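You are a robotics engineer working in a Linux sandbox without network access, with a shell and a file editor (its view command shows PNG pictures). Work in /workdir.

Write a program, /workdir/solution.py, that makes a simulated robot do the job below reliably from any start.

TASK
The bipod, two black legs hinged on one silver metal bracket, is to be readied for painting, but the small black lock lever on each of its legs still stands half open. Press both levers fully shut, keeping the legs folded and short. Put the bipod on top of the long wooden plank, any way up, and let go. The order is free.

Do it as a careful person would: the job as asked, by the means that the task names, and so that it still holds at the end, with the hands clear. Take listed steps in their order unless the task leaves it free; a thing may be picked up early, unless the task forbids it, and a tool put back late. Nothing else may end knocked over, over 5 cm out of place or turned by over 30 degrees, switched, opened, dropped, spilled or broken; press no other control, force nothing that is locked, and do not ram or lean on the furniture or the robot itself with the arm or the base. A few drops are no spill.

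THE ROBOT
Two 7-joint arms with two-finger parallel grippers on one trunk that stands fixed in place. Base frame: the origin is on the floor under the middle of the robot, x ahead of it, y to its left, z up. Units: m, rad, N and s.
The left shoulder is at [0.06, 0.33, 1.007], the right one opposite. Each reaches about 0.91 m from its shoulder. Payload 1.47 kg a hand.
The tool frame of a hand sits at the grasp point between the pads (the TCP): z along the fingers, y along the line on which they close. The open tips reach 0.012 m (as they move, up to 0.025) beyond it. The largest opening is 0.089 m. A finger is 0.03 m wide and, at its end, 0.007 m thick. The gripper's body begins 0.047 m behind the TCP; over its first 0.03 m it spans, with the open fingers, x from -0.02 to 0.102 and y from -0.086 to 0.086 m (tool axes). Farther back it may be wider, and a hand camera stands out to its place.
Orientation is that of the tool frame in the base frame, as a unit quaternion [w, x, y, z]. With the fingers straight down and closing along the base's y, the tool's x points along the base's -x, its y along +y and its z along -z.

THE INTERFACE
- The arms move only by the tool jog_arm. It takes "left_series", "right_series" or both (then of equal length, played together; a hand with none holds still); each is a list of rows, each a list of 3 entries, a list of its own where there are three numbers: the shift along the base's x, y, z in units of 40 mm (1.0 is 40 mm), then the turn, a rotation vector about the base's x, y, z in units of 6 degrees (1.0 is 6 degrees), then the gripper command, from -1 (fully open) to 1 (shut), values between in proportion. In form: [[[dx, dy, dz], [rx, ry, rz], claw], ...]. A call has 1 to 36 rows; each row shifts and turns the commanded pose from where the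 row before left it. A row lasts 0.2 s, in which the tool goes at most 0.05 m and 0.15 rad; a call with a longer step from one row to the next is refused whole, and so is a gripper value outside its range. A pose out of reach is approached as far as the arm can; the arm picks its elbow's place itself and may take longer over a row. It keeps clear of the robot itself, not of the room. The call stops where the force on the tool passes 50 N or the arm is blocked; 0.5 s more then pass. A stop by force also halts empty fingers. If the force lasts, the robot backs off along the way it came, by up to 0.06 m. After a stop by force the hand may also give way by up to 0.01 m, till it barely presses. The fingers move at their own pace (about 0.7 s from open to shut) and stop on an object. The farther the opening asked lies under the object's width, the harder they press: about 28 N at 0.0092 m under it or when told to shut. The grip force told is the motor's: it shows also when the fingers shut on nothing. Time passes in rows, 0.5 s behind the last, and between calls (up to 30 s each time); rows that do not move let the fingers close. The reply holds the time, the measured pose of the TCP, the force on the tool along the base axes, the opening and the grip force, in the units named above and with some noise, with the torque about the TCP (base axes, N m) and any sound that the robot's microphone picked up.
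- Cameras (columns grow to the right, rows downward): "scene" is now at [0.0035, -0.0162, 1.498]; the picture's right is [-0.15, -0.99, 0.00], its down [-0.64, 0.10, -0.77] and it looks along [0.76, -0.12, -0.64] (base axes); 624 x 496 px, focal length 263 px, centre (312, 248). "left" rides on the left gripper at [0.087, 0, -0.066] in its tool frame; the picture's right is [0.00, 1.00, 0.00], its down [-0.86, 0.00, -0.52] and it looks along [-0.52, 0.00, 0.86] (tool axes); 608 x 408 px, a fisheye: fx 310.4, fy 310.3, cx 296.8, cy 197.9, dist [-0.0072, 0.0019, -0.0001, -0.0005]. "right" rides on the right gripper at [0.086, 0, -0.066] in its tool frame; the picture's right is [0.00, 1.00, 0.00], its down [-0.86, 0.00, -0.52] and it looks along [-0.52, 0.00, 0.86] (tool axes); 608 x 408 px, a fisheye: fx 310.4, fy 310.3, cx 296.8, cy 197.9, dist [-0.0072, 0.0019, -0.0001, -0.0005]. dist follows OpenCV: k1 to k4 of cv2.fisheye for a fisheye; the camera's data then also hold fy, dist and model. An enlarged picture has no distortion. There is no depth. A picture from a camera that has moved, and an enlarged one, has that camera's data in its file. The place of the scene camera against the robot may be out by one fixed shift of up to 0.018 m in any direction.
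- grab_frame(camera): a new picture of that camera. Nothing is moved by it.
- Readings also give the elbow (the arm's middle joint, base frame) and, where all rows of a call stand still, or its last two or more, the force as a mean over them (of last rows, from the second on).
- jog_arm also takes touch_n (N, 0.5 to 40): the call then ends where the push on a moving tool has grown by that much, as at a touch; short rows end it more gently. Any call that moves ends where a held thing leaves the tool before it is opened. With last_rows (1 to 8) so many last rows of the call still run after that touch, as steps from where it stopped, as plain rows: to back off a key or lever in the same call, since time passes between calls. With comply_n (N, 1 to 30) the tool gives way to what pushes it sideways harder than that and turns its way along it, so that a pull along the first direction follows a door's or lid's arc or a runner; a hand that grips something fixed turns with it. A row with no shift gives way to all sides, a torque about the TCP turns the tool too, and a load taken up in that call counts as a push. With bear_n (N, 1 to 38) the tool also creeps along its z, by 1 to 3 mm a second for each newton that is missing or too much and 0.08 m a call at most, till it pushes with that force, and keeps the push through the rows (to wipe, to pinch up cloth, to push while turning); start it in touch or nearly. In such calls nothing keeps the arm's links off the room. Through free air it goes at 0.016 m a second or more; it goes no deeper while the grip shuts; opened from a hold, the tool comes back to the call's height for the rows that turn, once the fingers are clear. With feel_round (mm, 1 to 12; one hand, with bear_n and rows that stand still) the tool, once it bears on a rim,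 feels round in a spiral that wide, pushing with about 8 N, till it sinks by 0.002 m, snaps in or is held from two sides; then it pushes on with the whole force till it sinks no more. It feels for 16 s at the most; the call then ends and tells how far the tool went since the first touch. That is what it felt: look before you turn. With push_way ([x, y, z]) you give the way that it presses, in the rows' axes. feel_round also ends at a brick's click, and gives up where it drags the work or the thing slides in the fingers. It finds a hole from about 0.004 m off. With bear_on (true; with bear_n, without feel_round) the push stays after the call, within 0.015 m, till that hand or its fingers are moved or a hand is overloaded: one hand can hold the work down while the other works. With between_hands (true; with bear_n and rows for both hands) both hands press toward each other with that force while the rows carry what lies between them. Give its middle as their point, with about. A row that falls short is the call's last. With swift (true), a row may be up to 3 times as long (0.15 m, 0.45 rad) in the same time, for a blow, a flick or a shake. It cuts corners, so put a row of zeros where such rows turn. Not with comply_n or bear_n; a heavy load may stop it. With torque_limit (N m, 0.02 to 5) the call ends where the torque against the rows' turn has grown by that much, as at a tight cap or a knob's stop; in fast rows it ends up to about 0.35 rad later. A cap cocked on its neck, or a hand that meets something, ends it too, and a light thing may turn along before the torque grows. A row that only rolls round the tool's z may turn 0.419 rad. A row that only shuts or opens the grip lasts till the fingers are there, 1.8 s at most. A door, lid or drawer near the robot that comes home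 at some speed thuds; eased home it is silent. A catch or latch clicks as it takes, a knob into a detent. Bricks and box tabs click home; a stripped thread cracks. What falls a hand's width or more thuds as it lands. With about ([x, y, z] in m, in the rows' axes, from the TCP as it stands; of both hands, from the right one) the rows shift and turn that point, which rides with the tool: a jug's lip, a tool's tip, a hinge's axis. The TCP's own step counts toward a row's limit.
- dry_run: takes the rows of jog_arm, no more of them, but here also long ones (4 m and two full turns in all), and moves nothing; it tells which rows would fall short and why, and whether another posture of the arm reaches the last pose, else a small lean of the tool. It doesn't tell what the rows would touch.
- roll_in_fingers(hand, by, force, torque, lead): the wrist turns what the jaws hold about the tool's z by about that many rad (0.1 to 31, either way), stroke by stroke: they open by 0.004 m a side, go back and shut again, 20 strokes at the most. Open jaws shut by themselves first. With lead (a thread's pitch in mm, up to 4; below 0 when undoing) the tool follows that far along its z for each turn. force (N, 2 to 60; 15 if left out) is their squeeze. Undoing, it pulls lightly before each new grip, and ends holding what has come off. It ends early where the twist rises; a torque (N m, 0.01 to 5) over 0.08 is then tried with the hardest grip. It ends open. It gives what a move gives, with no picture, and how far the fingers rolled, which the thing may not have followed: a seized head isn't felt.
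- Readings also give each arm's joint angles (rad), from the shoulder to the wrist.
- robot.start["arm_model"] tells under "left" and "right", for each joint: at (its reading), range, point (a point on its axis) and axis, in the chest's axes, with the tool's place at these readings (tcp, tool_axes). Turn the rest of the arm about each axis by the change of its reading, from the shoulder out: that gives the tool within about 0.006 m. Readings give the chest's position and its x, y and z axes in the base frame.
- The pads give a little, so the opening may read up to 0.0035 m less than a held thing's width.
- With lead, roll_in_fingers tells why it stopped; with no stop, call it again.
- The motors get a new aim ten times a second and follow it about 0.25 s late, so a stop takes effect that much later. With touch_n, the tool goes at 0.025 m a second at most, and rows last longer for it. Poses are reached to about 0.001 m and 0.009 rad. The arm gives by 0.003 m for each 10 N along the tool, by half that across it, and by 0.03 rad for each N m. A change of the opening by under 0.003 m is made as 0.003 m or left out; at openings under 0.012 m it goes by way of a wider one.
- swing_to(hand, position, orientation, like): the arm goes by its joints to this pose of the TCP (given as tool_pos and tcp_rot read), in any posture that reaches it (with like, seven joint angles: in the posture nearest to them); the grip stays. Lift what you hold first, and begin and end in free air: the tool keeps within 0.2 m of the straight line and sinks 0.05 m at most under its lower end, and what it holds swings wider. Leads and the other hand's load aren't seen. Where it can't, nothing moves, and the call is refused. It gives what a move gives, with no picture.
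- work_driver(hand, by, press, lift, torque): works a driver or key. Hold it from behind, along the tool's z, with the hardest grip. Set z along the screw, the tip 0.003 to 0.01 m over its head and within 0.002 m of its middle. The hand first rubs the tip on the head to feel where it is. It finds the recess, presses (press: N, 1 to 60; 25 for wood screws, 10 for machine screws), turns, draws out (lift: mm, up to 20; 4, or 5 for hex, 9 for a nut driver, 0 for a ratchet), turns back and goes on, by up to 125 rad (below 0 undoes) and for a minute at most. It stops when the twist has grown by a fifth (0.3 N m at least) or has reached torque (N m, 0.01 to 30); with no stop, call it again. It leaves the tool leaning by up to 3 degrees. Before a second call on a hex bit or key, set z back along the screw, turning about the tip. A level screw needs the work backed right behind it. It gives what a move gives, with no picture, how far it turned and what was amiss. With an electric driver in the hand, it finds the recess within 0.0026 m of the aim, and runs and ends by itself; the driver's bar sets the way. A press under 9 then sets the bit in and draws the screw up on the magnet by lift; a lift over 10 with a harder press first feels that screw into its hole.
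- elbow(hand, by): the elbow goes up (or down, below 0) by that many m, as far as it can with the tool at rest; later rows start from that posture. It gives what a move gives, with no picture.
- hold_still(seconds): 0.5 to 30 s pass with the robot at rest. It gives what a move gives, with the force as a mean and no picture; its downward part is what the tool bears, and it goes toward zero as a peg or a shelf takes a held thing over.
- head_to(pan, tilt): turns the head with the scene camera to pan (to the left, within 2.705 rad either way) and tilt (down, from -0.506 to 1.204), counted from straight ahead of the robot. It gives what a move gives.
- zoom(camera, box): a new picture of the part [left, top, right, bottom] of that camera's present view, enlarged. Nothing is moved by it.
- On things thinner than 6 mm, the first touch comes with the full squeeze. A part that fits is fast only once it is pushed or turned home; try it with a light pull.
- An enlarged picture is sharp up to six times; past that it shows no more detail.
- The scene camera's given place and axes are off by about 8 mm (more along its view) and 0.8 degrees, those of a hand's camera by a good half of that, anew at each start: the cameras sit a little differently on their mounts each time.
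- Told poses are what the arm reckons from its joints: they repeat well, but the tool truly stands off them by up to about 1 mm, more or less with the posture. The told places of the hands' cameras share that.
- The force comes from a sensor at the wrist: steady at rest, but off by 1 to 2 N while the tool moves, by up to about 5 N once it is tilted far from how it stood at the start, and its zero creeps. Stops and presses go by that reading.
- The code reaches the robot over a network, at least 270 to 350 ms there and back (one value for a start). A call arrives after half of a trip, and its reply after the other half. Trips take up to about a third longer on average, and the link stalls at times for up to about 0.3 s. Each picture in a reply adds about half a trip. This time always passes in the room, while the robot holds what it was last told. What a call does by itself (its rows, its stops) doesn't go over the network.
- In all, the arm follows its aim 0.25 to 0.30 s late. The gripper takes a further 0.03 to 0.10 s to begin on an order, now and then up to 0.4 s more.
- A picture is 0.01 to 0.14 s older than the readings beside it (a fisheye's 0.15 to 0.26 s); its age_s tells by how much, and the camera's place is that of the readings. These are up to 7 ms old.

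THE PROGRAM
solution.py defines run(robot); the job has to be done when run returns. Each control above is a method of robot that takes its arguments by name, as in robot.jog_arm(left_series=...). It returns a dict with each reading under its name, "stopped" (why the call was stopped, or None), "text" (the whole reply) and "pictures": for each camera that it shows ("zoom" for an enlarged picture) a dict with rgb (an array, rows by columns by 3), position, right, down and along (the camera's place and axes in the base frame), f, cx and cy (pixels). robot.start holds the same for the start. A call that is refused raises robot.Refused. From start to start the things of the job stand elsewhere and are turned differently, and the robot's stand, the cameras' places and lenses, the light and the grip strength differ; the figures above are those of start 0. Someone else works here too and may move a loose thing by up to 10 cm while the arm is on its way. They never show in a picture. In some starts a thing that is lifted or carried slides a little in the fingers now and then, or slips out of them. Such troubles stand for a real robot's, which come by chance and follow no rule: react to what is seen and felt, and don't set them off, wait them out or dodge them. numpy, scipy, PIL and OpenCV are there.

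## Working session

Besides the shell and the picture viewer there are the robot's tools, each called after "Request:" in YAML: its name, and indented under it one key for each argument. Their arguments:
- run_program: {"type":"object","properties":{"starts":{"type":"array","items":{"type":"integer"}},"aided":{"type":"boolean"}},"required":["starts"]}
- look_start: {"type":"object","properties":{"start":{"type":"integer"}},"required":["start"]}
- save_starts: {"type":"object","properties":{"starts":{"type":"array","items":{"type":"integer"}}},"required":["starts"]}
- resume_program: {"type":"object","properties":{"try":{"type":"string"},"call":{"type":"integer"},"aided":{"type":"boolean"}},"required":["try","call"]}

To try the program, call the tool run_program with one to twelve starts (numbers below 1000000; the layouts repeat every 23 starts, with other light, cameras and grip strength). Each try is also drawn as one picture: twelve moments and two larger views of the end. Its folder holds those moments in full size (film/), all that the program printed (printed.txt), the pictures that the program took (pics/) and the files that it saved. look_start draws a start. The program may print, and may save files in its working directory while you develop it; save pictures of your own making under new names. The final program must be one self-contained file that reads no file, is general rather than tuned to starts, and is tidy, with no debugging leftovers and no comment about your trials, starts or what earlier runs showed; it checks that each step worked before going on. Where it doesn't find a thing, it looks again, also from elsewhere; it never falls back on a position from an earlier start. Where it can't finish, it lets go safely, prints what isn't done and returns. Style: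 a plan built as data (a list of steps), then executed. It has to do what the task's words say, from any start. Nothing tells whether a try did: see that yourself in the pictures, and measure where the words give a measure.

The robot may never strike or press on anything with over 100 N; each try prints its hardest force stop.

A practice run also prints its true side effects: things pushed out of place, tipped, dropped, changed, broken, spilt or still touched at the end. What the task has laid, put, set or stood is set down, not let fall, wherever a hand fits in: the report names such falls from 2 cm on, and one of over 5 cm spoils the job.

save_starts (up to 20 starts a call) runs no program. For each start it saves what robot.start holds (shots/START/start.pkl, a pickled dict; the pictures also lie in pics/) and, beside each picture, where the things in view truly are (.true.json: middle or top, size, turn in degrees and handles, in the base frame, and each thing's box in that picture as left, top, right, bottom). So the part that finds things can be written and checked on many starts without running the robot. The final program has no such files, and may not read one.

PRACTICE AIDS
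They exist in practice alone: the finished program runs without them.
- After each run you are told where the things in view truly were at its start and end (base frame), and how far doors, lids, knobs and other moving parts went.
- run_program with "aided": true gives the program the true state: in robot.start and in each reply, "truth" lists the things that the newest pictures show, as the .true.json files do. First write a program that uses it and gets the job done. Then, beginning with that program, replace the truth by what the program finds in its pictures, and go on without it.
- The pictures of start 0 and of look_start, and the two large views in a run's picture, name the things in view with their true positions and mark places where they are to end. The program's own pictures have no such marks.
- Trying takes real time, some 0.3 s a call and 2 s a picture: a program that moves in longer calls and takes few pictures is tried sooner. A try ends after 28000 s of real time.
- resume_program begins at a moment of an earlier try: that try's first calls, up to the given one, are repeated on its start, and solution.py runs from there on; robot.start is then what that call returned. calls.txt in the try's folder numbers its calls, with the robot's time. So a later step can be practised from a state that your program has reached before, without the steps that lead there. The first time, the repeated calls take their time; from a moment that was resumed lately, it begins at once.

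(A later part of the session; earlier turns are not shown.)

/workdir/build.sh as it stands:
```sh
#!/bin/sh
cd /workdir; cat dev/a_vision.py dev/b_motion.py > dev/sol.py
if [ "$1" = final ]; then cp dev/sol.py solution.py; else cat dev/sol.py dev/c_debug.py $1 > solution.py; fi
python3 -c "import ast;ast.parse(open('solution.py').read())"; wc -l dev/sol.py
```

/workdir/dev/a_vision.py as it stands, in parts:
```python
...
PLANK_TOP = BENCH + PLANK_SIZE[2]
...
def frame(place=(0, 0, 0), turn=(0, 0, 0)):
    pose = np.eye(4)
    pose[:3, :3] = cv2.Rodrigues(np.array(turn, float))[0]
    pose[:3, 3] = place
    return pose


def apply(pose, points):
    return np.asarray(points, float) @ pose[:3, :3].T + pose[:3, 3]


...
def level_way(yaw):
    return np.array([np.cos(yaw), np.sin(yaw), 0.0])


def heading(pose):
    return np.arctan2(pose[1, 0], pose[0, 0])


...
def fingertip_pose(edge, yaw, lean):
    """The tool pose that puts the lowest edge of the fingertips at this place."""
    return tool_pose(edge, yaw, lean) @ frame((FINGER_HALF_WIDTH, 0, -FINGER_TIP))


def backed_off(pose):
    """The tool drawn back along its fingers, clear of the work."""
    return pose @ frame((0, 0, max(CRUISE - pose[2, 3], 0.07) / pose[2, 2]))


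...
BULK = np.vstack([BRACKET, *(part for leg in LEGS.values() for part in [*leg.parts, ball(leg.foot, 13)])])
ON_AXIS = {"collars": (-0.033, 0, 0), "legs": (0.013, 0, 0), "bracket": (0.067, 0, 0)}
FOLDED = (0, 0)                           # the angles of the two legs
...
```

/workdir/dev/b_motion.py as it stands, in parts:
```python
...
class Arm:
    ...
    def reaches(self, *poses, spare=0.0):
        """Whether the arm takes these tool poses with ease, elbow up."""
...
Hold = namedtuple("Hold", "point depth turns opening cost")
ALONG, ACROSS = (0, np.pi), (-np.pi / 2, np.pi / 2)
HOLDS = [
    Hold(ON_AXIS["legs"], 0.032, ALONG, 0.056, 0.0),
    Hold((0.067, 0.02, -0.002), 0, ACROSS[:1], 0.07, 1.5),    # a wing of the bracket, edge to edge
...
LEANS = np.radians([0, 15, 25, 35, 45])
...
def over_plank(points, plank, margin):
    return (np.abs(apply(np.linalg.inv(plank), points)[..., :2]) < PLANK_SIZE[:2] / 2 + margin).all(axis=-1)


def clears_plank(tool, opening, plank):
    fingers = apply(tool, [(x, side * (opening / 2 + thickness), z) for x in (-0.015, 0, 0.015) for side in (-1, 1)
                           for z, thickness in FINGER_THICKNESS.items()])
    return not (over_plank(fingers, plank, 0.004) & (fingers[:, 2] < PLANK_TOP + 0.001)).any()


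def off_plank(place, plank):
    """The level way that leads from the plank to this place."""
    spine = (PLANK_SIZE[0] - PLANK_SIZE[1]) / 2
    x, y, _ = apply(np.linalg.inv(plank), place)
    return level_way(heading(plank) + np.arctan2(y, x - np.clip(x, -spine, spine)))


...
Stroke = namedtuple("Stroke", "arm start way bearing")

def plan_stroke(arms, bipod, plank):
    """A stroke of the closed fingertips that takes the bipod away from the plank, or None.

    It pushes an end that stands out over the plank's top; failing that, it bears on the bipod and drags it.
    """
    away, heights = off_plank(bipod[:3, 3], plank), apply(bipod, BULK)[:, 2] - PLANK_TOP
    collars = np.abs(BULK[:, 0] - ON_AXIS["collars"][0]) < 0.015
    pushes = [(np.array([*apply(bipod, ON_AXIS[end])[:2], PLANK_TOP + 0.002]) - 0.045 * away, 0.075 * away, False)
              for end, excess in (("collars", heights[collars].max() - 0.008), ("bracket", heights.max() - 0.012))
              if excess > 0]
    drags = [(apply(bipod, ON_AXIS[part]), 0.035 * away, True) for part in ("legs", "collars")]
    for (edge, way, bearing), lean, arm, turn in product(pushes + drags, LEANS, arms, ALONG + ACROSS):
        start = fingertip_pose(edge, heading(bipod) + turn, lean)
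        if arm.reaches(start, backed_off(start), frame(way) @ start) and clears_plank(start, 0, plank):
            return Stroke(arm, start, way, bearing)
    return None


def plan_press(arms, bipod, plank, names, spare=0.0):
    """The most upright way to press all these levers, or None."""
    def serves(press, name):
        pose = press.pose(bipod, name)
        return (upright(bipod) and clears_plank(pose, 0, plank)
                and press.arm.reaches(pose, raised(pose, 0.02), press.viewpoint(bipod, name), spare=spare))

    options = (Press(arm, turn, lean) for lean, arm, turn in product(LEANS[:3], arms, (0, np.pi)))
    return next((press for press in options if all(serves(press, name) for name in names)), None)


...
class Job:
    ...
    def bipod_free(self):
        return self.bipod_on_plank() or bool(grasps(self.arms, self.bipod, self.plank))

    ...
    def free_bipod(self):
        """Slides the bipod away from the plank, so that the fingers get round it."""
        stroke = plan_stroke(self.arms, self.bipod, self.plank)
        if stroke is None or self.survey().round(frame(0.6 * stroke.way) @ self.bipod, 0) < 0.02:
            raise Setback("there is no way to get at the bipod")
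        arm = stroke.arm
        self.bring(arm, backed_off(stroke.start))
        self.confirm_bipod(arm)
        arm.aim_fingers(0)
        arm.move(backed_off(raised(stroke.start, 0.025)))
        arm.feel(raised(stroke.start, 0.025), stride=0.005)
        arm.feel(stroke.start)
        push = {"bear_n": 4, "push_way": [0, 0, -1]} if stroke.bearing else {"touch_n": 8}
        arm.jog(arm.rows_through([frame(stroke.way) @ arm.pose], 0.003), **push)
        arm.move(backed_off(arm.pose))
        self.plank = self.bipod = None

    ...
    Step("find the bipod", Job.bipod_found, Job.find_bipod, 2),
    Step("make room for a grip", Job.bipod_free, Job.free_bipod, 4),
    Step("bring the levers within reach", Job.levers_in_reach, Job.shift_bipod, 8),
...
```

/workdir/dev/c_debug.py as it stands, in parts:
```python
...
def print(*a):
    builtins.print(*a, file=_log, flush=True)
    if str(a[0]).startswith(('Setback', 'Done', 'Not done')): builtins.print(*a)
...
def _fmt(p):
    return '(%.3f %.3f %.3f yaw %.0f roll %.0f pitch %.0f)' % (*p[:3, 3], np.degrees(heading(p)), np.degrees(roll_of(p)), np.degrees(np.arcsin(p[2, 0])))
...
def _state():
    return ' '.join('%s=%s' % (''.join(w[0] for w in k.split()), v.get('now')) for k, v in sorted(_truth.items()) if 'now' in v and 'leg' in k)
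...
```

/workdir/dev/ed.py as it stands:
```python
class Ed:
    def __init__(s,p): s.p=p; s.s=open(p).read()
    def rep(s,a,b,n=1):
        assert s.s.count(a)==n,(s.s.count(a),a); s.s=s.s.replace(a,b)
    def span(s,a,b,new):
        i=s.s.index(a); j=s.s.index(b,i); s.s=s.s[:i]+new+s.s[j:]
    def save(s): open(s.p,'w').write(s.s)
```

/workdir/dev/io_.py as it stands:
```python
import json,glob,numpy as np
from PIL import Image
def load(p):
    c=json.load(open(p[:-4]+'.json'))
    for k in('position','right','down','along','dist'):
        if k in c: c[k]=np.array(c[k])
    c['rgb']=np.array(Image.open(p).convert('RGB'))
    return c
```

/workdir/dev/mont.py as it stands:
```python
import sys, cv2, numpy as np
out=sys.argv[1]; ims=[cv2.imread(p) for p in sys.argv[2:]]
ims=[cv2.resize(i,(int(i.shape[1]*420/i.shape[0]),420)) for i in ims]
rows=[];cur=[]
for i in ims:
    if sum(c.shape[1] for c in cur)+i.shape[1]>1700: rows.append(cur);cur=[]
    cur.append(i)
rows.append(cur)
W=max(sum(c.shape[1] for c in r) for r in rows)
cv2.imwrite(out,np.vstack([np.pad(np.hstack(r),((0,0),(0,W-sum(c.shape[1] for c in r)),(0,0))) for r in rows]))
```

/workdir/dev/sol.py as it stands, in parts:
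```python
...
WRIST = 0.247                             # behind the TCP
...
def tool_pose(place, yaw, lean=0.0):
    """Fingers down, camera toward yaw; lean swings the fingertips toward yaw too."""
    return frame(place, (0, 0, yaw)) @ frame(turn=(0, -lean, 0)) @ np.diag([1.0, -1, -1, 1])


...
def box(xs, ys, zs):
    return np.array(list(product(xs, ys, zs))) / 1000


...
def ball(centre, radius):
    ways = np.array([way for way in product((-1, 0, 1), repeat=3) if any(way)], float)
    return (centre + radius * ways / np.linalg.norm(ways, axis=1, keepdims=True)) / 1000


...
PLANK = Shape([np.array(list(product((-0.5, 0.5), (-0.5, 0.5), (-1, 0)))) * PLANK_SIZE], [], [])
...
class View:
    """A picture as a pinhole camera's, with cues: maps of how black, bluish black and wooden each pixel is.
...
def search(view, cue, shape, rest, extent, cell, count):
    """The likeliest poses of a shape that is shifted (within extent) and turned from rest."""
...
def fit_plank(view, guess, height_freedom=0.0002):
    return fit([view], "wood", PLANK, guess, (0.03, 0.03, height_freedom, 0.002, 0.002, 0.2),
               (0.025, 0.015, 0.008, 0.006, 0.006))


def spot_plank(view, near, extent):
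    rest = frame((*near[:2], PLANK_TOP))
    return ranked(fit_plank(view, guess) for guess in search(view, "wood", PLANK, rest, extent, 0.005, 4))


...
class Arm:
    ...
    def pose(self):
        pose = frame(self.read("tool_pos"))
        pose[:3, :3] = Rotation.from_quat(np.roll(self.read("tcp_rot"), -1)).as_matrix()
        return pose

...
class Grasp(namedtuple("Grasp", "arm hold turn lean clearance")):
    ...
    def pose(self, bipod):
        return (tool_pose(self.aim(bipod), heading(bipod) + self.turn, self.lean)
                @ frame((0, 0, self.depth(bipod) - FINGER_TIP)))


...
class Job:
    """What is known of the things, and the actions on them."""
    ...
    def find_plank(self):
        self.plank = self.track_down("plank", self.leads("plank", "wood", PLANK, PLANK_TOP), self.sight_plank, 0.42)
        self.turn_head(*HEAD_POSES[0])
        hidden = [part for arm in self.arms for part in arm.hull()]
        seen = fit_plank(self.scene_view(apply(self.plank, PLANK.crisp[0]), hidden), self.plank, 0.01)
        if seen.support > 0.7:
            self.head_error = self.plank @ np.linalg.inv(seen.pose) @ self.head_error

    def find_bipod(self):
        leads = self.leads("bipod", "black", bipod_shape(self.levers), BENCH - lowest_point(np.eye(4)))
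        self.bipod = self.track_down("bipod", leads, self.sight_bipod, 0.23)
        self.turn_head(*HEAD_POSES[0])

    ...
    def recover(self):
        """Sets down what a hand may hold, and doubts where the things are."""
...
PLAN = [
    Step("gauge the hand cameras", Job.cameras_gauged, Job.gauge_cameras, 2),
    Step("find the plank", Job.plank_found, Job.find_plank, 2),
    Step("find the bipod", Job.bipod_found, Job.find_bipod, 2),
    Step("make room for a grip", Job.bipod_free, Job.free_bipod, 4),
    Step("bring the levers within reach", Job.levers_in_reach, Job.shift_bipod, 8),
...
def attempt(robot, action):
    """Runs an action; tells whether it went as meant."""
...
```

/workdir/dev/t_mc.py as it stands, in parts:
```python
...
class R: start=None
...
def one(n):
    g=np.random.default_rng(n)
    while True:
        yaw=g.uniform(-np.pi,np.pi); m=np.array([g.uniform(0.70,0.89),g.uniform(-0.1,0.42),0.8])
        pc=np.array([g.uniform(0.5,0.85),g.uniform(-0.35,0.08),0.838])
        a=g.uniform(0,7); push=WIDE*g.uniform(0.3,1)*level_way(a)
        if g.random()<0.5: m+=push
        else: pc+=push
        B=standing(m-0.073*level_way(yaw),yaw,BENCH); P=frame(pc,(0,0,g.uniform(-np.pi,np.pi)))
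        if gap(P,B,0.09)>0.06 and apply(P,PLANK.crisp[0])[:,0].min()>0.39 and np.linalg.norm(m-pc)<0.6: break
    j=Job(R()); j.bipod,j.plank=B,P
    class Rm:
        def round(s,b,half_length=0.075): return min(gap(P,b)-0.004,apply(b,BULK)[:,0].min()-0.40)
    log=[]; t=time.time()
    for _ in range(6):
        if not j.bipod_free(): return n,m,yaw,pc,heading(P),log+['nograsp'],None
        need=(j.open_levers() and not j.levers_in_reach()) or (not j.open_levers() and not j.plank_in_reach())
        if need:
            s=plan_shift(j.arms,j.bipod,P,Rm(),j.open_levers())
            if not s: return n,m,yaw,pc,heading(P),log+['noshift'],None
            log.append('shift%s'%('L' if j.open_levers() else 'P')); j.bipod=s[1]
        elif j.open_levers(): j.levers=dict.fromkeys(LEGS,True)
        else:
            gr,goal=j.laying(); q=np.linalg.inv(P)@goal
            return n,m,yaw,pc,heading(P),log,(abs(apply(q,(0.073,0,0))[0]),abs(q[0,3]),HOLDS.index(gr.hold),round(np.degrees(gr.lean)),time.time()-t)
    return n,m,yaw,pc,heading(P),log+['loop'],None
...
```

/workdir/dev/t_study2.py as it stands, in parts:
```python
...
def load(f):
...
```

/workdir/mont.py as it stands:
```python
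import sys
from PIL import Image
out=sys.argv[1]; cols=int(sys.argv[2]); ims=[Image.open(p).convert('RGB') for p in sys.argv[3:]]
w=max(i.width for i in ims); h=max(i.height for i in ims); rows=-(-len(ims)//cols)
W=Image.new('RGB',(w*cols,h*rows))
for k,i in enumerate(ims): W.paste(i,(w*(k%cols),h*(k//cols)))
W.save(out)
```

```bash
cd /workdir && python3 - <<'E'
import sys; sys.path.insert(0,'dev')
from ed import Ed
e=Ed('dev/b_motion.py')
e.span('def plan_stroke(arms','def plan_press(','''def plan_stroke(arms, bipod, plank):
    """A stroke of the closed fingertips that takes the bipod away from the plank, or else nearer; or None.

    It pushes an end that stands out over the plank's top; failing that, it bears on the bipod and drags it.
    """
    points = apply(bipod, BULK)
    away = off_plank(bipod[:3, 3], plank) if over_plank(points, plank, 0.03).any() else level_way(np.pi)
    collars = points[np.abs(BULK[:, 0] - ON_AXIS["collars"][0]) < 0.015]
    tops = {"collars": collars[:, 2].max() - 0.008, "bracket": points[:, 2].max() - 0.012}
    pushes = [(np.array([*apply(bipod, ON_AXIS[end])[:2], PLANK_TOP + 0.002]) - 0.045 * away, 0.075 * away, False)
              for end, top in tops.items() if top > PLANK_TOP]
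    drags = [(apply(bipod, spot), 0.035 * away, True) for spot in ON_AXIS.values()]
    for (edge, way, bearing), lean, arm, turn in product(pushes + drags, LEANS, arms, ALONG + ACROSS + SLANTING):
        start = fingertip_pose(edge, heading(bipod) + turn, lean)
        if arm.reaches(start, backed_off(start), frame(way) @ start) and clears_plank(start, 0, plank):
            return Stroke(arm, start, way, bearing)
    return None


''')
e.rep('''ALONG, ACROSS = (0, np.pi), (-np.pi / 2, np.pi / 2)
''','''ALONG, ACROSS = (0, np.pi), (-np.pi / 2, np.pi / 2)
SLANTING = tuple(np.radians([-135, -45, 45, 135]))
''')
e.rep('''Slides the bipod away from the plank, so that the fingers get round it.''','''Slides the bipod to where the fingers get round it.''')
e.rep('"make room for a grip"','"slide the bipod free for a grip"')
e.save()
e=Ed('dev/a_vision.py')
e.rep('''{"collars": (-0.033, 0, 0), "legs": (0.013, 0, 0), "bracket"''','''{"legs": (0.013, 0, 0), "collars": (-0.033, 0, 0), "bracket"''')
e.save()
e=Ed('dev/t_mc.py')
e.rep("""        if not j.bipod_free(): return n,m,yaw,pc,heading(P),log+['nograsp'],None
""","""        if not j.bipod_free():
            st=plan_stroke(j.arms,j.bipod,P)
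            if not st: return n,m,yaw,pc,heading(P),log+['nograsp'],None
            log.append('stroke'); j.bipod=frame(st.way*0.8)@j.bipod; continue
""")
e.save()
E
./build.sh; python3 dev/t_mc.py 0;  python3 dev/t_mc.py 0.1
```

```text
1189 dev/sol.py
Counter({'shiftL': 250, '': 127, 'shiftP': 15, 'nograsp': 5, 'stroke shiftL': 3})
[[4.800e-02 2.500e-02 0.000e+00 2.500e+01 2.000e-01]
 [4.800e-02 2.500e-02 1.000e+00 3.500e+01 5.550e-01]
 [7.300e-02 7.500e-02 2.000e+00 3.500e+01 1.215e+00]
 [1.480e-01 7.500e-02 3.000e+00 4.500e+01 1.737e+00]
 [1.480e-01 7.500e-02 4.000e+00 4.500e+01 8.878e+00]]
Counter({0.0: 273, 2.0: 56, 1.0: 46, 4.0: 10, 3.0: 10}) Counter({15.0: 140, 25.0: 109, 35.0: 92, 45.0: 39, 0.0: 15})
34 [0.87 0.03] -179 [ 0.73 -0.14] 8 ['nograsp']
82 [0.86 0.01] 179 [ 0.84 -0.17] 163 ['nograsp']
126 [ 0.88 -0.07] -178 [ 0.84 -0.3 ] 11 ['nograsp']
139 [ 0.88 -0.05] -169 [ 0.74 -0.21] -168 ['nograsp']
359 [0.87 0.04] 136 [ 0.79 -0.33] 24 ['nograsp']
Counter({'shiftL': 228, '': 131, 'shiftP': 17, 'nograsp': 16, 'stroke shiftL': 6, 'stroke stroke shiftL': 1, 'stroke stroke stroke stroke stroke shiftL loop': 1})
[[4.8000e-02 2.5000e-02 0.0000e+00 2.5000e+01 1.9400e-01]
 [4.8000e-02 2.5000e-02 1.0000e+00 3.5000e+01 6.1400e-01]
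 [9.8000e-02 7.5000e-02 2.0000e+00 4.5000e+01 1.2310e+00]
 [1.4800e-01 7.5000e-02 3.0000e+00 4.5000e+01 2.5650e+00]
 [1.4800e-01 7.5000e-02 4.0000e+00 4.5000e+01 2.3377e+01]]
Counter({0.0: 256, 2.0: 58, 1.0: 46, 3.0: 15, 4.0: 8}) Counter({15.0: 143, 35.0: 95, 25.0: 93, 45.0: 41, 0.0: 11})
15 [0.94 0.35] 171 [0.69 0.05] -97 ['nograsp']
24 [0.89 0.07] 115 [ 0.83 -0.34] -60 ['nograsp']
34 [0.87 0.03] -179 [ 0.79 -0.21] 8 ['nograsp']
82 [0.91 0.03] 179 [ 0.84 -0.17] 163 ['nograsp']
118 [0.88 0.04] 155 [ 0.65 -0.1 ] -22 ['nograsp']
126 [ 0.88 -0.07] -178 [ 0.91 -0.24] 11 ['nograsp']
139 [ 0.88 -0.05] -169 [ 0.74 -0.24] -168 ['nograsp']
194 [0.91 0.06] 131 [ 0.67 -0.15] 159 ['nograsp']
197 [0.95 0.31] 156 [ 0.7  -0.21] -177 ['nograsp']
198 [ 0.92 -0.05] 107 [ 0.7  -0.01] -86 ['nograsp']
216 [0.9  0.12] 151 [ 0.71 -0.06] -169 ['nograsp']
249 [0.92 0.39] 162 [0.51 0.02] -116 ['nograsp']
253 [ 0.91 -0.02] 74 [ 0.75 -0.03] 57 ['stroke', 'stroke', 'stroke', 'stroke', 'stroke', 'shiftL', 'loop']
321 [0.95 0.15] 57 [ 0.75 -0.11] -48 ['nograsp']
```

```bash
cd /workdir && cat > dev/x_move.py <<'E'


# ======== experiment: wrong beliefs, as after someone has moved a thing
def run(robot):
    rng = np.random.default_rng(int(abs(sum(robot.start['left_tool_pos'])) * 1e5))
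    job, setbacks, todo = Job(robot), Counter(), {'shut the left lever': 'bipod', 'shut the right lever': 'bipod', 'lay the bipod on the plank': 'plank'}
    dragged = False
    for _ in range(50):
        step = next((step for step in PLAN if not step.done(job)), None)
        if step is None: print('Done', dict(setbacks)); return
        if setbacks[step.goal] >= step.setbacks: break
        if not dragged and job.bipod is not None:
            dragged = True; before = job.bipod
            print('Done? drag', attempt(robot, job.free_bipod)); job.recover(); job.find_plank(); job.find_bipod()
            print('Done? dragged', _fmt(before), _fmt(job.bipod), _state()); continue
        what = todo.pop(step.goal, None)
        if what:
            old = getattr(job, what)
            for _ in range(30):
                d = rng.uniform(0.05, 0.1) * level_way(rng.uniform(0, 7)); t = rng.normal(0, 0.15)
                setattr(job, what, frame(old[:3, 3] + d, (0, 0, t)) @ frame(-old[:3, 3]) @ old)
                if next(s for s in PLAN if not s.done(job)) is step: break
            else: setattr(job, what, old)
            job.last_seen[what] = getattr(job, what)[:3, 3]
            print('Done? moved', what, d.round(3), round(np.degrees(t)))
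        print(f"Step: {step.goal}")
        if not attempt(robot, partial(step.action, job)):
            setbacks[step.goal] += 1; attempt(robot, job.recover)
    print('Not done', step.goal)
E
./build.sh dev/x_move.py
```

```text
1189 dev/sol.py
```

Request:
run_program:
  starts: [115,119,123,125]
  aided: true

```text
start 115: the program ran to its end; ended at 1067 s after 442 calls; force stops 0; side effects: bipod on the floor; bipod was dropped, not set down; picture: runs/019_start115/film.png
truly, at the start (base frame, m): left leg lock lever middle [0.657, 0.269, 0.825], turned to 45.0 degrees (shut 0.0, open 80.0); right leg lock lever middle [0.67, 0.23, 0.833], turned to 45.0 degrees (shut 0.0, open 80.0); bipod middle [0.761, 0.29, 0.82], turned 25.0 degrees; length of timber middle [0.582, -0.166, 0.819], turned -67.0 degrees; left swivel foot middle [0.62, 0.24, 0.813], turned to -7.7 degrees (shut -32.0, open 32.0); right swivel foot middle [0.628, 0.212, 0.815], turned to 26.5 degrees (shut -32.0, open 32.0); left inner leg tube middle [0.688, 0.271, 0.814], slid to -0.0 (shut 0.0, open 0.085); left bipod leg middle [0.695, 0.274, 0.814], turned to -0.1 degrees (shut 0.0, open 90.0); right inner leg tube middle [0.694, 0.245, 0.816], slid to -0.0 (shut 0.0, open 0.085); right bipod leg middle [0.702, 0.249, 0.817], turned to -0.1 degrees (shut 0.0, open 90.0); spare rubber foot middle [0.785, 0.475, 0.808], turned -50.0 degrees; spare rubber foot middle [0.8, 0.435, 0.808], turned -90.0 degrees
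truly, at the end (base frame, m): bipod middle [0.611, -0.137, 0.035], turned -100.0 degrees; length of timber middle [0.582, -0.166, 0.819], turned -67.0 degrees
truly, parts that move: left leg lock lever turns from 0 (shut) to 80 (open) degrees: 45 at the start, 0 to 45 on the way, 0.1 at the end; right leg lock lever turns from 0 (shut) to 80 (open) degrees: 45 at the start, -0 to 45 on the way, 0 at the end; left swivel foot turns from -32 (shut) to 32 (open) degrees: -7.7 at the start, -32 to -7.7 on the way, -32 at the end; right swivel foot turns from -32 (shut) to 32 (open) degrees: 26.5 at the start, 26.5 to 32 on the way, 28.3 at the end; left inner leg tube slides from 0 (shut) to 85 (open) mm: -0 at the start, -0 to -0 on the way, -0 at the end; left bipod leg turns from 0 (shut) to 90 (open) degrees: -0.1 at the start, -3 to -0.1 on the way, -3 at the end; right inner leg tube slides from 0 (shut) to 85 (open) mm: -0 at the start, -0 to -0 on the way, -0 at the end; right bipod leg turns from 0 (shut) to 90 (open) degrees: -0.1 at the start, -3 to 0.1 on the way, -3 at the end
Done? drag True
Done? dragged (0.694 0.258 0.815 yaw 25 roll 0 pitch -0) (0.667 0.258 0.815 yaw 27 roll 0 pitch -0) lbl=-0.1 lilt=-0.0 llll=45.0 rbl=0.0 rilt=-0.0 rlll=45.0
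Done? moved bipod [ 0.007 -0.068  0.   ] 6
Setback: the bipod no longer lies as it did
Done? moved bipod [-0.095 -0.019  0.   ] 5
Setback: the bipod no longer lies as it did
Done? moved plank [-0.084  0.007  0.   ] 1
Setback: the bipod is not to be seen
Setback: the bipod is not to be seen
Not done find the bipod

start 119: the program ran to its end; ended at 216 s after 122 calls; force stops 0; side effects: none; picture: runs/019_start119/film.png
truly, at the start (base frame, m): left leg lock lever middle [0.826, 0.358, 0.825], turned to 45.0 degrees (shut 0.0, open 80.0); right leg lock lever middle [0.83, 0.399, 0.833], turned to 45.0 degrees (shut 0.0, open 80.0); bipod middle [0.722, 0.381, 0.82], turned -179.0 degrees; length of timber middle [0.674, -0.015, 0.819], turned -179.0 degrees; spare rubber foot middle [0.735, 0.525, 0.808], turned -50.0 degrees; spare rubber foot middle [0.75, 0.485, 0.808], turned -90.0 degrees; right bipod leg middle [0.791, 0.394, 0.817], turned to -0.1 degrees (shut 0.0, open 90.0); left bipod leg middle [0.788, 0.369, 0.814], turned to -0.1 degrees (shut 0.0, open 90.0); right inner leg tube middle [0.8, 0.395, 0.816], slid to -0.0 (shut 0.0, open 0.085)
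truly, at the end (base frame, m): left leg lock lever middle [0.735, -0.036, 0.861], turned to 0.0 degrees (shut 0.0, open 80.0); right leg lock lever middle [0.739, 0.0, 0.866], turned to 0.0 degrees (shut 0.0, open 80.0); bipod middle [0.631, -0.018, 0.859], turned -179.0 degrees; length of timber middle [0.674, -0.015, 0.819], turned -179.0 degrees
truly, parts that move: left leg lock lever turns from 0 (shut) to 80 (open) degrees: 45 at the start, 0 to 45 on the way, 0 at the end; right leg lock lever turns from 0 (shut) to 80 (open) degrees: 45 at the start, 0 to 45 on the way, 0 at the end; right bipod leg turns from 0 (shut) to 90 (open) degrees: -0.1 at the start, -3 to -0.1 on the way, -3 at the end; left bipod leg turns from 0 (shut) to 90 (open) degrees: -0.1 at the start, -3 to -0.1 on the way, -3 at the end; right inner leg tube slides from 0 (shut) to 85 (open) mm: -0 at the start, -0 to -0 on the way, 0 at the end; silver pivot screw turns from 0 (shut) to 1720 (open) degrees: 1620 at the start, 1620 to 1620 on the way, 1620 at the end; gold pivot screw turns from 0 (shut) to 1720 (open) degrees: -0 at the start, -0 to -0 on the way, -0 at the end; left inner leg tube slides from 0 (shut) to 85 (open) mm: -0 at the start, -0 to -0 on the way, 0 at the end
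Done? drag True
Done? dragged (0.792 0.382 0.815 yaw -179 roll 0 pitch -0) (0.761 0.383 0.815 yaw -179 roll 0 pitch -0) lbl=-0.1 lilt=0.0 llll=45.0 rbl=-1.9 rilt=0.0 rlll=45.0
Done? moved bipod [-0.024 -0.089  0.   ] 0
Setback: the bipod no longer lies as it did
Done? moved bipod [-0.075 -0.009  0.   ] 1
Setback: the bipod no longer lies as it did
Done? moved plank [-0.079 -0.05   0.   ] 7
Done {'shut the left lever': 1, 'shut the right lever': 1}

start 123: the program ran to its end; ended at 245 s after 123 calls; force stops 0; side effects: none; picture: runs/019_start123/film.png
truly, at the start (base frame, m): left leg lock lever middle [0.701, 0.029, 0.825], turned to 45.0 degrees (shut 0.0, open 80.0); right leg lock lever middle [0.728, -0.002, 0.833], turned to 45.0 degrees (shut 0.0, open 80.0); bipod middle [0.789, 0.089, 0.82], turned 47.0 degrees; length of timber middle [0.637, -0.27, 0.819], turned -85.0 degrees; left swivel foot middle [0.677, -0.011, 0.813], turned to -7.7 degrees (shut -32.0, open 32.0); left inner leg tube middle [0.729, 0.043, 0.814], slid to -0.0 (shut 0.0, open 0.085); left bipod leg middle [0.734, 0.049, 0.814], turned to -0.1 degrees (shut 0.0, open 90.0); right swivel foot middle [0.695, -0.034, 0.815], turned to 26.5 degrees (shut -32.0, open 32.0); right inner leg tube middle [0.745, 0.022, 0.816], slid to -0.0 (shut 0.0, open 0.085); right bipod leg middle [0.75, 0.029, 0.817], turned to -0.1 degrees (shut 0.0, open 90.0)
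truly, at the end (base frame, m): left leg lock lever middle [0.603, -0.258, 0.862], turned to -0.0 degrees (shut 0.0, open 80.0); right leg lock lever middle [0.64, -0.263, 0.867], turned to -0.0 degrees (shut 0.0, open 80.0); bipod middle [0.625, -0.155, 0.859], turned 89.0 degrees; length of timber middle [0.637, -0.27, 0.819], turned -85.0 degrees; left swivel foot middle [0.611, -0.304, 0.851], turned to -8.8 degrees (shut -32.0, open 32.0); vice screw bar middle [0.41, 0.92, 0.846], turned to 0.0 degrees (shut 0.0, open 200.0)
truly, parts that move: left leg lock lever turns from 0 (shut) to 80 (open) degrees: 45 at the start, -0 to 45 on the way, -0 at the end; right leg lock lever turns from 0 (shut) to 80 (open) degrees: 45 at the start, -0 to 45 on the way, -0 at the end; left swivel foot turns from -32 (shut) to 32 (open) degrees: -7.7 at the start, -9.2 to -7.7 on the way, -8.8 at the end; left inner leg tube slides from 0 (shut) to 85 (open) mm: -0 at the start, -0 to -0 on the way, 0 at the end; left bipod leg turns from 0 (shut) to 90 (open) degrees: -0.1 at the start, -3 to -0.1 on the way, -3 at the end; right swivel foot turns from -32 (shut) to 32 (open) degrees: 26.5 at the start, 25.3 to 32 on the way, 29.6 at the end; right inner leg tube slides from 0 (shut) to 85 (open) mm: -0 at the start, -0 to -0 on the way, 0 at the end; right bipod leg turns from 0 (shut) to 90 (open) degrees: -0.1 at the start, -3 to 0.1 on the way, -3 at the end
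Done? drag True
Done? dragged (0.738 0.035 0.815 yaw 47 roll 0 pitch -0) (0.714 0.038 0.815 yaw 58 roll 0 pitch -0) lbl=-0.1 lilt=-0.0 llll=45.0 rbl=0.0 rilt=-0.0 rlll=45.0
Done? moved bipod [-0.067  0.053  0.   ] -7
Setback: the bipod no longer lies as it did
Done? moved bipod [-0.065  0.019  0.   ] -2
Setback: the bipod no longer lies as it did
Done? moved plank [-0.012  0.068  0.   ] -5
Done {'shut the left lever': 1, 'shut the right lever': 1}

start 125: the program ran to its end; ended at 211 s after 119 calls; force stops 0; side effects: none; picture: runs/019_start125/film.png
truly, at the start (base frame, m): left leg lock lever middle [0.718, 0.367, 0.825], turned to 45.0 degrees (shut 0.0, open 80.0); right leg lock lever middle [0.695, 0.334, 0.833], turned to 45.0 degrees (shut 0.0, open 80.0); bipod middle [0.798, 0.297, 0.82], turned -28.0 degrees; length of timber middle [0.781, -0.04, 0.819], turned 163.0 degrees; right swivel foot middle [0.656, 0.357, 0.815], turned to 26.5 degrees (shut -32.0, open 32.0); left swivel foot middle [0.673, 0.38, 0.813], turned to -7.7 degrees (shut -32.0, open 32.0); right inner leg tube middle [0.722, 0.323, 0.816], slid to -0.0 (shut 0.0, open 0.085); right bipod leg middle [0.73, 0.319, 0.817], turned to -0.1 degrees (shut 0.0, open 90.0); left inner leg tube middle [0.739, 0.344, 0.814], slid to -0.0 (shut 0.0, open 0.085); left bipod leg middle [0.746, 0.34, 0.814], turned to -0.1 degrees (shut 0.0, open 90.0)
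truly, at the end (base frame, m): left leg lock lever middle [0.688, 0.012, 0.862], turned to 0.0 degrees (shut 0.0, open 80.0); right leg lock lever middle [0.672, -0.022, 0.867], turned to 0.0 degrees (shut 0.0, open 80.0); bipod middle [0.781, -0.039, 0.859], turned -17.0 degrees; length of timber middle [0.781, -0.04, 0.819], turned 163.0 degrees
truly, parts that move: left leg lock lever turns from 0 (shut) to 80 (open) degrees: 45 at the start, 0 to 45 on the way, 0 at the end; right leg lock lever turns from 0 (shut) to 80 (open) degrees: 45 at the start, 0 to 45 on the way, 0 at the end; right swivel foot turns from -32 (shut) to 32 (open) degrees: 26.5 at the start, 24.6 to 32 on the way, 31.1 at the end; left swivel foot turns from -32 (shut) to 32 (open) degrees: -7.7 at the start, -8.7 to -7.7 on the way, -8.1 at the end; right inner leg tube slides from 0 (shut) to 85 (open) mm: -0 at the start, -0 to -0 on the way, -0 at the end; right bipod leg turns from 0 (shut) to 90 (open) degrees: -0.1 at the start, -3 to 0.1 on the way, -3 at the end; left inner leg tube slides from 0 (shut) to 85 (open) mm: -0 at the start, -0 to -0 on the way, 0 at the end; left bipod leg turns from 0 (shut) to 90 (open) degrees: -0.1 at the start, -3 to -0.1 on the way, -3 at the end
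Done? drag True
Done? dragged (0.734 0.331 0.815 yaw -28 roll 0 pitch -0) (0.726 0.330 0.815 yaw -30 roll 0 pitch -0) lbl=-0.1 lilt=-0.0 llll=45.0 rbl=0.0 rilt=-0.0 rlll=44.7
Done? moved bipod [0.073 0.032 0.   ] -14
Setback: the bipod no longer lies as it did
Done? moved bipod [0.046 0.024 0.   ] 3
Setback: the bipod no longer lies as it did
Done? moved plank [-0.062  0.049  0.   ] -4
Done {'shut the left lever': 1, 'shut the right lever': 1}
```

```bash
cd /workdir && awk '/moved plank/{f=1} f' runs/019_start115/debug.txt | sed -e 's/ q \[[^]]*\]//' -e 's/lbl.*//' | cut -c1-190 | head -34; for k in 119 123 125; do grep -B1 "plank under" runs/019_start$k/debug.txt | sed 's/lbl.*//'; done; grep -n "" runs/019_start115/calls.txt | sed -n '95,125p' | cut -c1-110
```

```text
Done? moved plank [-0.084  0.007  0.   ] 1
Step: lay the bipod on the plank
  grasp left 0 0 0 0.004 height 0.8380000000000001
    t160 l 3 rows -> (0.680 0.265 0.924 yaw 26 lean -0) w 0.0887 F [0.2, 0.0, -0.3]  
   fits [0.86, 0.25, 0.24] (0.668 0.260 0.815 yaw 26 roll 0 pitch -0)
   fits [0.87, 0.32, 0.29] (0.668 0.259 0.815 yaw 26 roll 0 pitch -0)
  glance 0.87 true on plank axes (0.308 -0.329 -0.023 yaw -88 roll -2 pitch 0) seen off 1.1 mm 2 deg (0, 0) 
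    t163 l 2 rows -> (0.680 0.265 0.925 yaw 26 lean -0) w 0.0557 F [0.2, -0.1, -0.3]  
    t168 l 24 rows -> (0.679 0.265 0.829 yaw 26 lean -0) w 0.0557 F [0.2, -0.1, -0.2]  
    t170 l 1 rows -> (0.680 0.265 0.830 yaw 26 lean -0) w 0.0369 F [0.7, 0.4, 2.5]  
    t172 l 4 rows -> (0.678 0.265 0.876 yaw 26 lean 0) w 0.0369 F [0.2, 0.1, -1.3]  
    t177 l 24 rows -> (0.492 -0.145 0.879 yaw -66 lean -0) w 0.0369 F [0.3, 0.1, -1.3]  
   fits [0.29, 0.29, 0.0, 0.0] (0.560 -0.107 0.838 yaw 114 roll -0 pitch -0)
  plank under (0.476 -0.156 0.838 yaw 99 roll 0 pitch 0) [0.582, -0.166, 0.819] -67.0 
    t180 l 4 rows -> (0.475 -0.143 0.877 yaw -81 lean 0) w 0.0369 F [0.3, -0.1, -1.4]  
   fits [0.15, 0.15, 0.11, 0.11] (0.491 -0.111 0.838 yaw 75 roll 0 pitch 0)
  plank under (0.471 -0.148 0.838 yaw 95 roll 0 pitch 0) [0.582, -0.166, 0.819] -67.0 
    t185 l 37 rows -> (0.475 -0.143 0.863 yaw -81 lean -0) w 0.0369 F [-0.4, 0.1, -0.8] stopped in row 11 (left hand): the force on the tool changed by as much as was asked; the  
    t186 l 1 rows -> (0.475 -0.144 0.864 yaw -81 lean 0) w 0.0568 F [0.1, 0.0, 0.0]  ['heard: thud']
    t188 l 4 rows -> (0.475 -0.144 0.934 yaw -81 lean 0) w 0.0568 F [0.3, 0.2, -0.2]  
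Step: find the plank
    t190 l 7 rows -> (0.409 -0.069 1.049 yaw -81 lean 0) w 0.0887 F [0.0, -0.1, -0.2]  
    t198 r 16 rows -> (0.490 -0.139 1.158 yaw 24 lean 20) w 0.0887 F [-0.2, 0.1, 0.3]  
   fits [1.0, 1.0, 0.68, 0.68] (0.580 -0.164 0.838 yaw 113 roll 0 pitch 0)
    t200 r 5 rows -> (0.602 -0.158 1.158 yaw 18 lean 20) w 0.0887 F [-0.2, 0.1, 0.5]  
   fits [1.0, 1.0, 0.71, 0.71] (0.581 -0.163 0.838 yaw 113 roll 0 pitch 0)
  plank (0.581 -0.163 0.838 yaw 113 roll 0 pitch 0) [0.582, -0.166, 0.819] -67.0 head fix [-0.008  0.007  0.005]
Step: find the bipod
    t205 r 9 rows -> (0.459 -0.136 0.998 yaw 26 lean 20) w 0.0887 F [-0.1, 0.2, 0.4]  
   fits [0.09, 0.08, 0.07, 0.06, 0.05, 0.05] (0.424 -0.068 0.853 yaw 42 roll -0 pitch -0)
   fits [0.09, 0.09, 0.09, 0.06, 0.06, 0.05] (0.396 -0.060 0.815 yaw 26 roll 0 pitch 0)
    t209 r 8 rows -> (0.307 -0.014 0.989 yaw 52 lean 20) w 0.0887 F [-0.1, 0.2, 0.3]  
    t211 r 6 rows -> (0.339 -0.148 0.988 yaw 33 lean 20) w 0.0887 F [-0.3, 0.3, 0.3]  
   fits [0.07, 0.06, 0.06, 0.05, 0.05, 0.05] (0.240 0.014 0.842 yaw -87 roll 50 pitch 1)
   fits [1.0, 1.0, 0.06, 0.06] (0.676 -0.015 0.838 yaw -179 roll 0 pitch 0)
  plank under (0.676 -0.015 0.838 yaw -179 roll 0 pitch 0) [0.674, -0.015, 0.819] -179.0 
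--
   fits [1.0, 1.0, 0.63, 0.63] (0.676 -0.015 0.838 yaw 1 roll 0 pitch -0)
  plank under (0.676 -0.015 0.838 yaw -179 roll 0 pitch 0) [0.674, -0.015, 0.819] -179.0 
   fits [0.99, 0.99, 0.65, 0.65] (0.638 -0.270 0.838 yaw 95 roll 0 pitch -0)
  plank under (0.638 -0.270 0.838 yaw 95 roll 0 pitch -0) [0.637, -0.27, 0.819] -85.0 
   fits [1.0, 1.0, 1.0, 1.0] (0.783 -0.039 0.838 yaw 163 roll 0 pitch 0)
  plank under (0.783 -0.039 0.838 yaw 163 roll 0 pitch 0) [0.781, -0.04, 0.819] 163.0 
--
   fits [1.0, 1.0, 0.54, 0.54] (0.783 -0.039 0.838 yaw 163 roll 0 pitch 0)
  plank under (0.783 -0.039 0.838 yaw 163 roll 0 pitch 0) [0.781, -0.04, 0.819] 163.0 
95:95 162.6 s jog_arm
96:96 168.2 s jog_arm
97:97 170.1 s jog_arm
98:98 171.8 s jog_arm
99:99 177.4 s jog_arm
100:100 177.8 s grab_frame
101:101 178.3 s zoom
102:102 180.3 s jog_arm
103:103 180.7 s grab_frame
104:104 181.3 s zoom
105:105 184.8 s jog_arm
106:106 186.1 s jog_arm
107:107 187.7 s jog_arm
108:108 190.0 s jog_arm
109:109 192.8 s swing_to
110:110 197.7 s jog_arm
111:111 198.0 s grab_frame
112:112 200.2 s jog_arm
113:113 200.6 s grab_frame
114:114 201.3 s grab_frame
115:115 201.8 s zoom
116:116 204.7 s jog_arm
117:117 205.1 s grab_frame
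118:118 205.9 s zoom
119:119 208.7 s jog_arm
120:120 209.1 s grab_frame
121:121 211.4 s jog_arm
122:122 211.7 s grab_frame
123:123 225.0 s jog_arm
124:124 227.7 s swing_to
125:125 228.1 s grab_frame
```

```bash
cd /workdir && ls runs/019_start115/pics | grep -E "^10[0-4]"; python3 dev/mont.py /tmp/ov.png runs/019_start115/pics/100_scene.png runs/019_start115/pics/101_zoom.png
```

```text
100_zoom.json
100_zoom.png[ WARN:0@0.009] global loadsave.cpp:275 findDecoder imread_('runs/019_start115/pics/100_scene.png'): can't open/read file: check file path/integrity
[ WARN:0@0.009] global loadsave.cpp:275 findDecoder imread_('runs/019_start115/pics/101_zoom.png'): can't open/read file: check file path/integrity
Traceback (most recent call last):
  File "/workdir/dev/mont.py", line 3, in <module>
    ims=[cv2.resize(i,(int(i.shape[1]*420/i.shape[0]),420)) for i in ims]
                           ^^^^^^^
AttributeError: 'NoneType' object has no attribute 'shape'
```

View /tmp/ov.png

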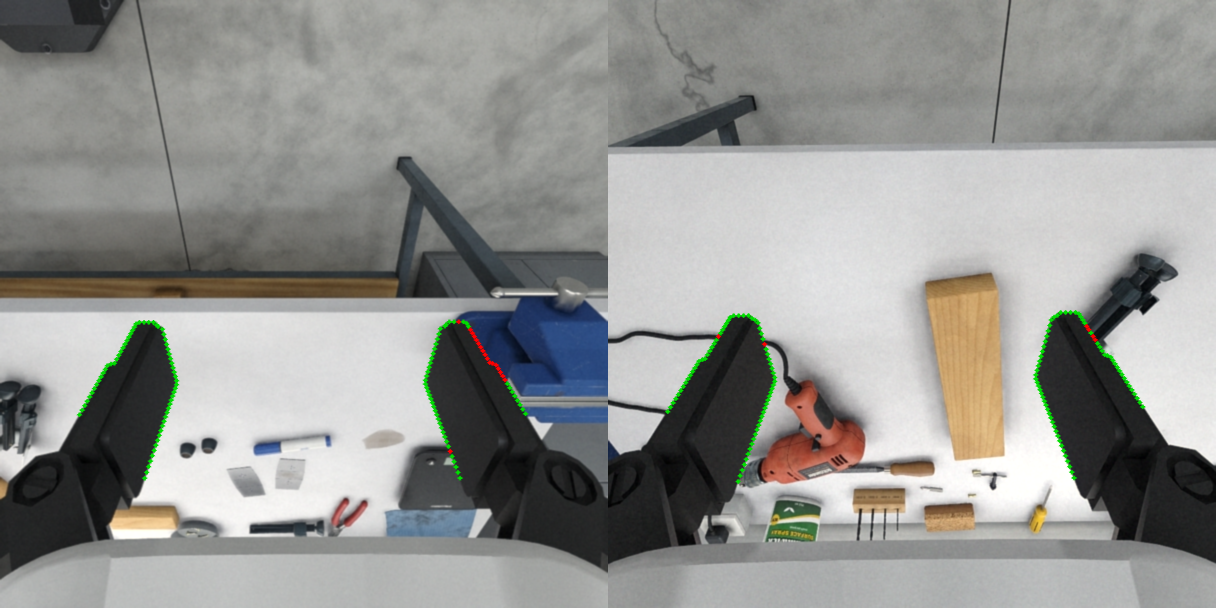

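```bash
cd /workdir && ls runs/019_start115/pics | grep -E "^(09[5-9]|1[01]).*png" | tr '\n' ' '; python3 dev/mont.py /tmp/ov.png runs/019_start115/pics/100_zoom.png $(ls runs/019_start115/pics/*scene.png | awk -F/ '$4>="090" && $4<"104"')
```

```text
095_left.png 096_zoom.png 098_left.png 099_zoom.png 100_zoom.png 109_left.png 110_zoom.png 111_zoom.png 113_left.png 114_zoom.png 
```

```bash
cd /workdir && grep -n "moved plank" -m1 runs/019_start115/debug.txt; ls runs/019_start115/pics | grep "scene.png" | tr '\n' ' '; python3 - <<'E'
import json,glob
for f in sorted(glob.glob('runs/019_start115/pics/*scene.json'))[:14]: print(f[-14:], list(json.load(open(f)).items())[:3])
E
awk '$2>150 && $2<190' runs/019_start115/calls.txt | tr '\n' ';'
```

```text
103:Done? moved plank [-0.084  0.007  0.   ] 1
000_scene.png 010_scene.png 015_scene.png 018_scene.png 042_scene.png 058_scene.png 090_scene.png 122_scene.png 125_scene.png 137_scene.png 149_scene.png 182_scene.png 203_scene.png 315_scene.png 326_scene.png 357_scene.png 377_scene.png 486_scene.png 000_scene.json [('position', [-0.0006, -0.0009, 1.4888]), ('right', [-0.0086, -1.0, 0.0]), ('down', [-0.7079, 0.0061, -0.7063])]
010_scene.json [('position', [0.0017, -0.0001, 1.4924]), ('right', [-0.0006, -1.0, 0.0]), ('down', [-0.6826, 0.0004, -0.7308])]
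015_scene.json [('position', [0.0017, -0.0001, 1.4924]), ('right', [-0.0006, -1.0, 0.0]), ('down', [-0.6826, 0.0004, -0.7308])]
018_scene.json [('position', [0.0017, -0.0001, 1.4924]), ('right', [-0.0007, -1.0, 0.0]), ('down', [-0.6826, 0.0005, -0.7308])]
042_scene.json [('position', [0.0017, -0.0001, 1.4924]), ('right', [-0.0006, -1.0, 0.0]), ('down', [-0.6826, 0.0004, -0.7308])]
058_scene.json [('position', [0.0017, -0.0001, 1.4924]), ('right', [-0.0006, -1.0, 0.0]), ('down', [-0.6826, 0.0004, -0.7308])]
090_scene.json [('position', [0.0017, -0.0001, 1.4924]), ('right', [-0.0006, -1.0, 0.0]), ('down', [-0.6826, 0.0004, -0.7308])]
122_scene.json [('position', [0.0017, -0.0001, 1.4924]), ('right', [-0.0006, -1.0, 0.0]), ('down', [-0.6826, 0.0004, -0.7308])]
125_scene.json [('position', [0.0017, -0.0001, 1.4924]), ('right', [-0.0006, -1.0, 0.0]), ('down', [-0.6826, 0.0004, -0.7308])]
137_scene.json [('position', [0.0017, -0.0001, 1.4924]), ('right', [-0.0006, -1.0, 0.0]), ('down', [-0.6826, 0.0004, -0.7308])]
149_scene.json [('position', [0.0017, -0.0001, 1.4924]), ('right', [-0.0006, -1.0, 0.0]), ('down', [-0.6826, 0.0004, -0.7308])]
182_scene.json [('position', [-0.0083, 0.0511, 1.4979]), ('right', [0.4789, -0.8779, 0.0]), ('down', [-0.5652, -0.3083, -0.7652])]
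203_scene.json [('position', [-0.0082, -0.0511, 1.4979]), ('right', [-0.4783, -0.8782, 0.0]), ('down', [-0.5654, 0.3079, -0.7652])]
315_scene.json [('position', [0.0017, 0.0, 1.4924]), ('right', [0.0004, -1.0, 0.0]), ('down', [-0.6826, -0.0003, -0.7308])]
85 151.8 s jog_arm;86 153.0 s jog_arm;87 154.8 s jog_arm;88 156.4 s jog_arm;89 156.8 s grab_frame;90 157.5 s zoom;91 158.1 s zoom;92 159.9 s jog_arm;93 160.3 s grab_frame;94 161.0 s zoom;95 162.6 s jog_arm;96 168.2 s jog_arm;97 170.1 s jog_arm;98 171.8 s jog_arm;99 177.4 s jog_arm;100 177.8 s grab_frame;101 178.3 s zoom;102 180.3 s jog_arm;103 180.7 s grab_frame;104 181.3 s zoom;105 184.8 s jog_arm;106 186.1 s jog_arm;107 187.7 s jog_arm;
```

```bash
cd /workdir && ls runs/019_start115/pics | grep -E "^1[2-3].*png" | tr '\n' ' '; python3 dev/mont.py /tmp/ov.png runs/019_start115/pics/122_scene.png runs/019_start115/pics/123_zoom.png runs/019_start115/pics/126_zoom.png
```

```text
122_scene.png 123_zoom.png 125_scene.png 126_zoom.png 134_right.png 136_right.png 137_scene.png 138_zoom.png 
```

View /tmp/ov.png

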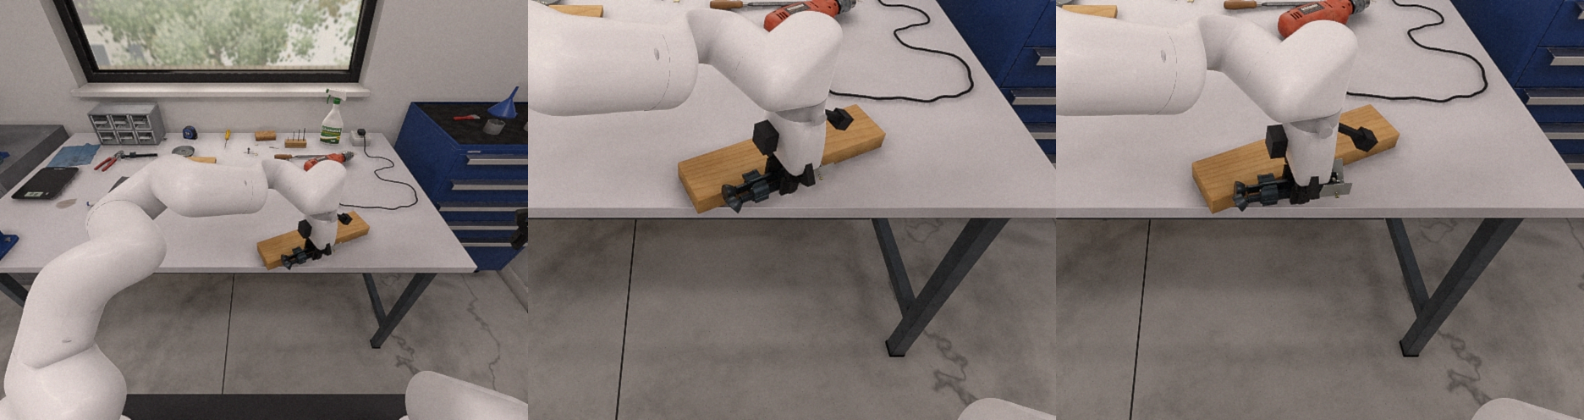

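```bash
cd /workdir && cat > dev/t_pu.py <<'E'
from corpus import *
import sol
from sol import *
from PIL import Image
c=load('/workdir/runs/019_start115/pics/123_zoom.png')
T=tool_pose((0.492,-0.145,0.879),np.radians(-66))
hid=[apply(T, box((-45, 115), (-85, 85), (-250, -45))),apply(T, box((-25, 25), (-50, 50), (-50, 25))),ball(apply(T,(0,0,-WRIST))*1000,80),1.0*apply(frame((0.487,-0.133,0.863),(0,0,np.radians(-66))),1.15*BULK)]
v=View(c,frame((-0.008,0.007,0.005)),hid)
P=frame((0.582,-0.166,0.838),(0,0,np.radians(113)))
print(fit_plank(v,P).support,[ (round(f.support,2),f.pose[:2,3].round(2)) for f in spot_plank(v,(0.498,-0.159),0.15)])
print([ (p[:2,3].round(2),round(np.degrees(heading(p)))) for p in search(v,'wood',PLANK,frame((0.498,-0.159,0.838)),0.15,0.005,4)])
a=np.nan_to_num(v.rgb*200,nan=0).clip(0,255).astype(np.uint8); b=np.repeat(np.nan_to_num(v.wood*255,nan=100)[...,None],3,2).astype(np.uint8)
Image.fromarray(np.hstack([a,b])).save('/tmp/ov.png')
E
python3 dev/t_pu.py
```

```text
1.0 [(np.float64(1.0), array([ 0.58, -0.16])), (np.float64(1.0), array([ 0.58, -0.16])), (np.float64(0.49), array([ 0.55, -0.11])), (np.float64(0.49), array([ 0.55, -0.11]))]
[(array([ 0.55, -0.17]), 102), (array([ 0.55, -0.17]), -78), (array([ 0.53, -0.11]), 96), (array([ 0.53, -0.11]), -84)]
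```

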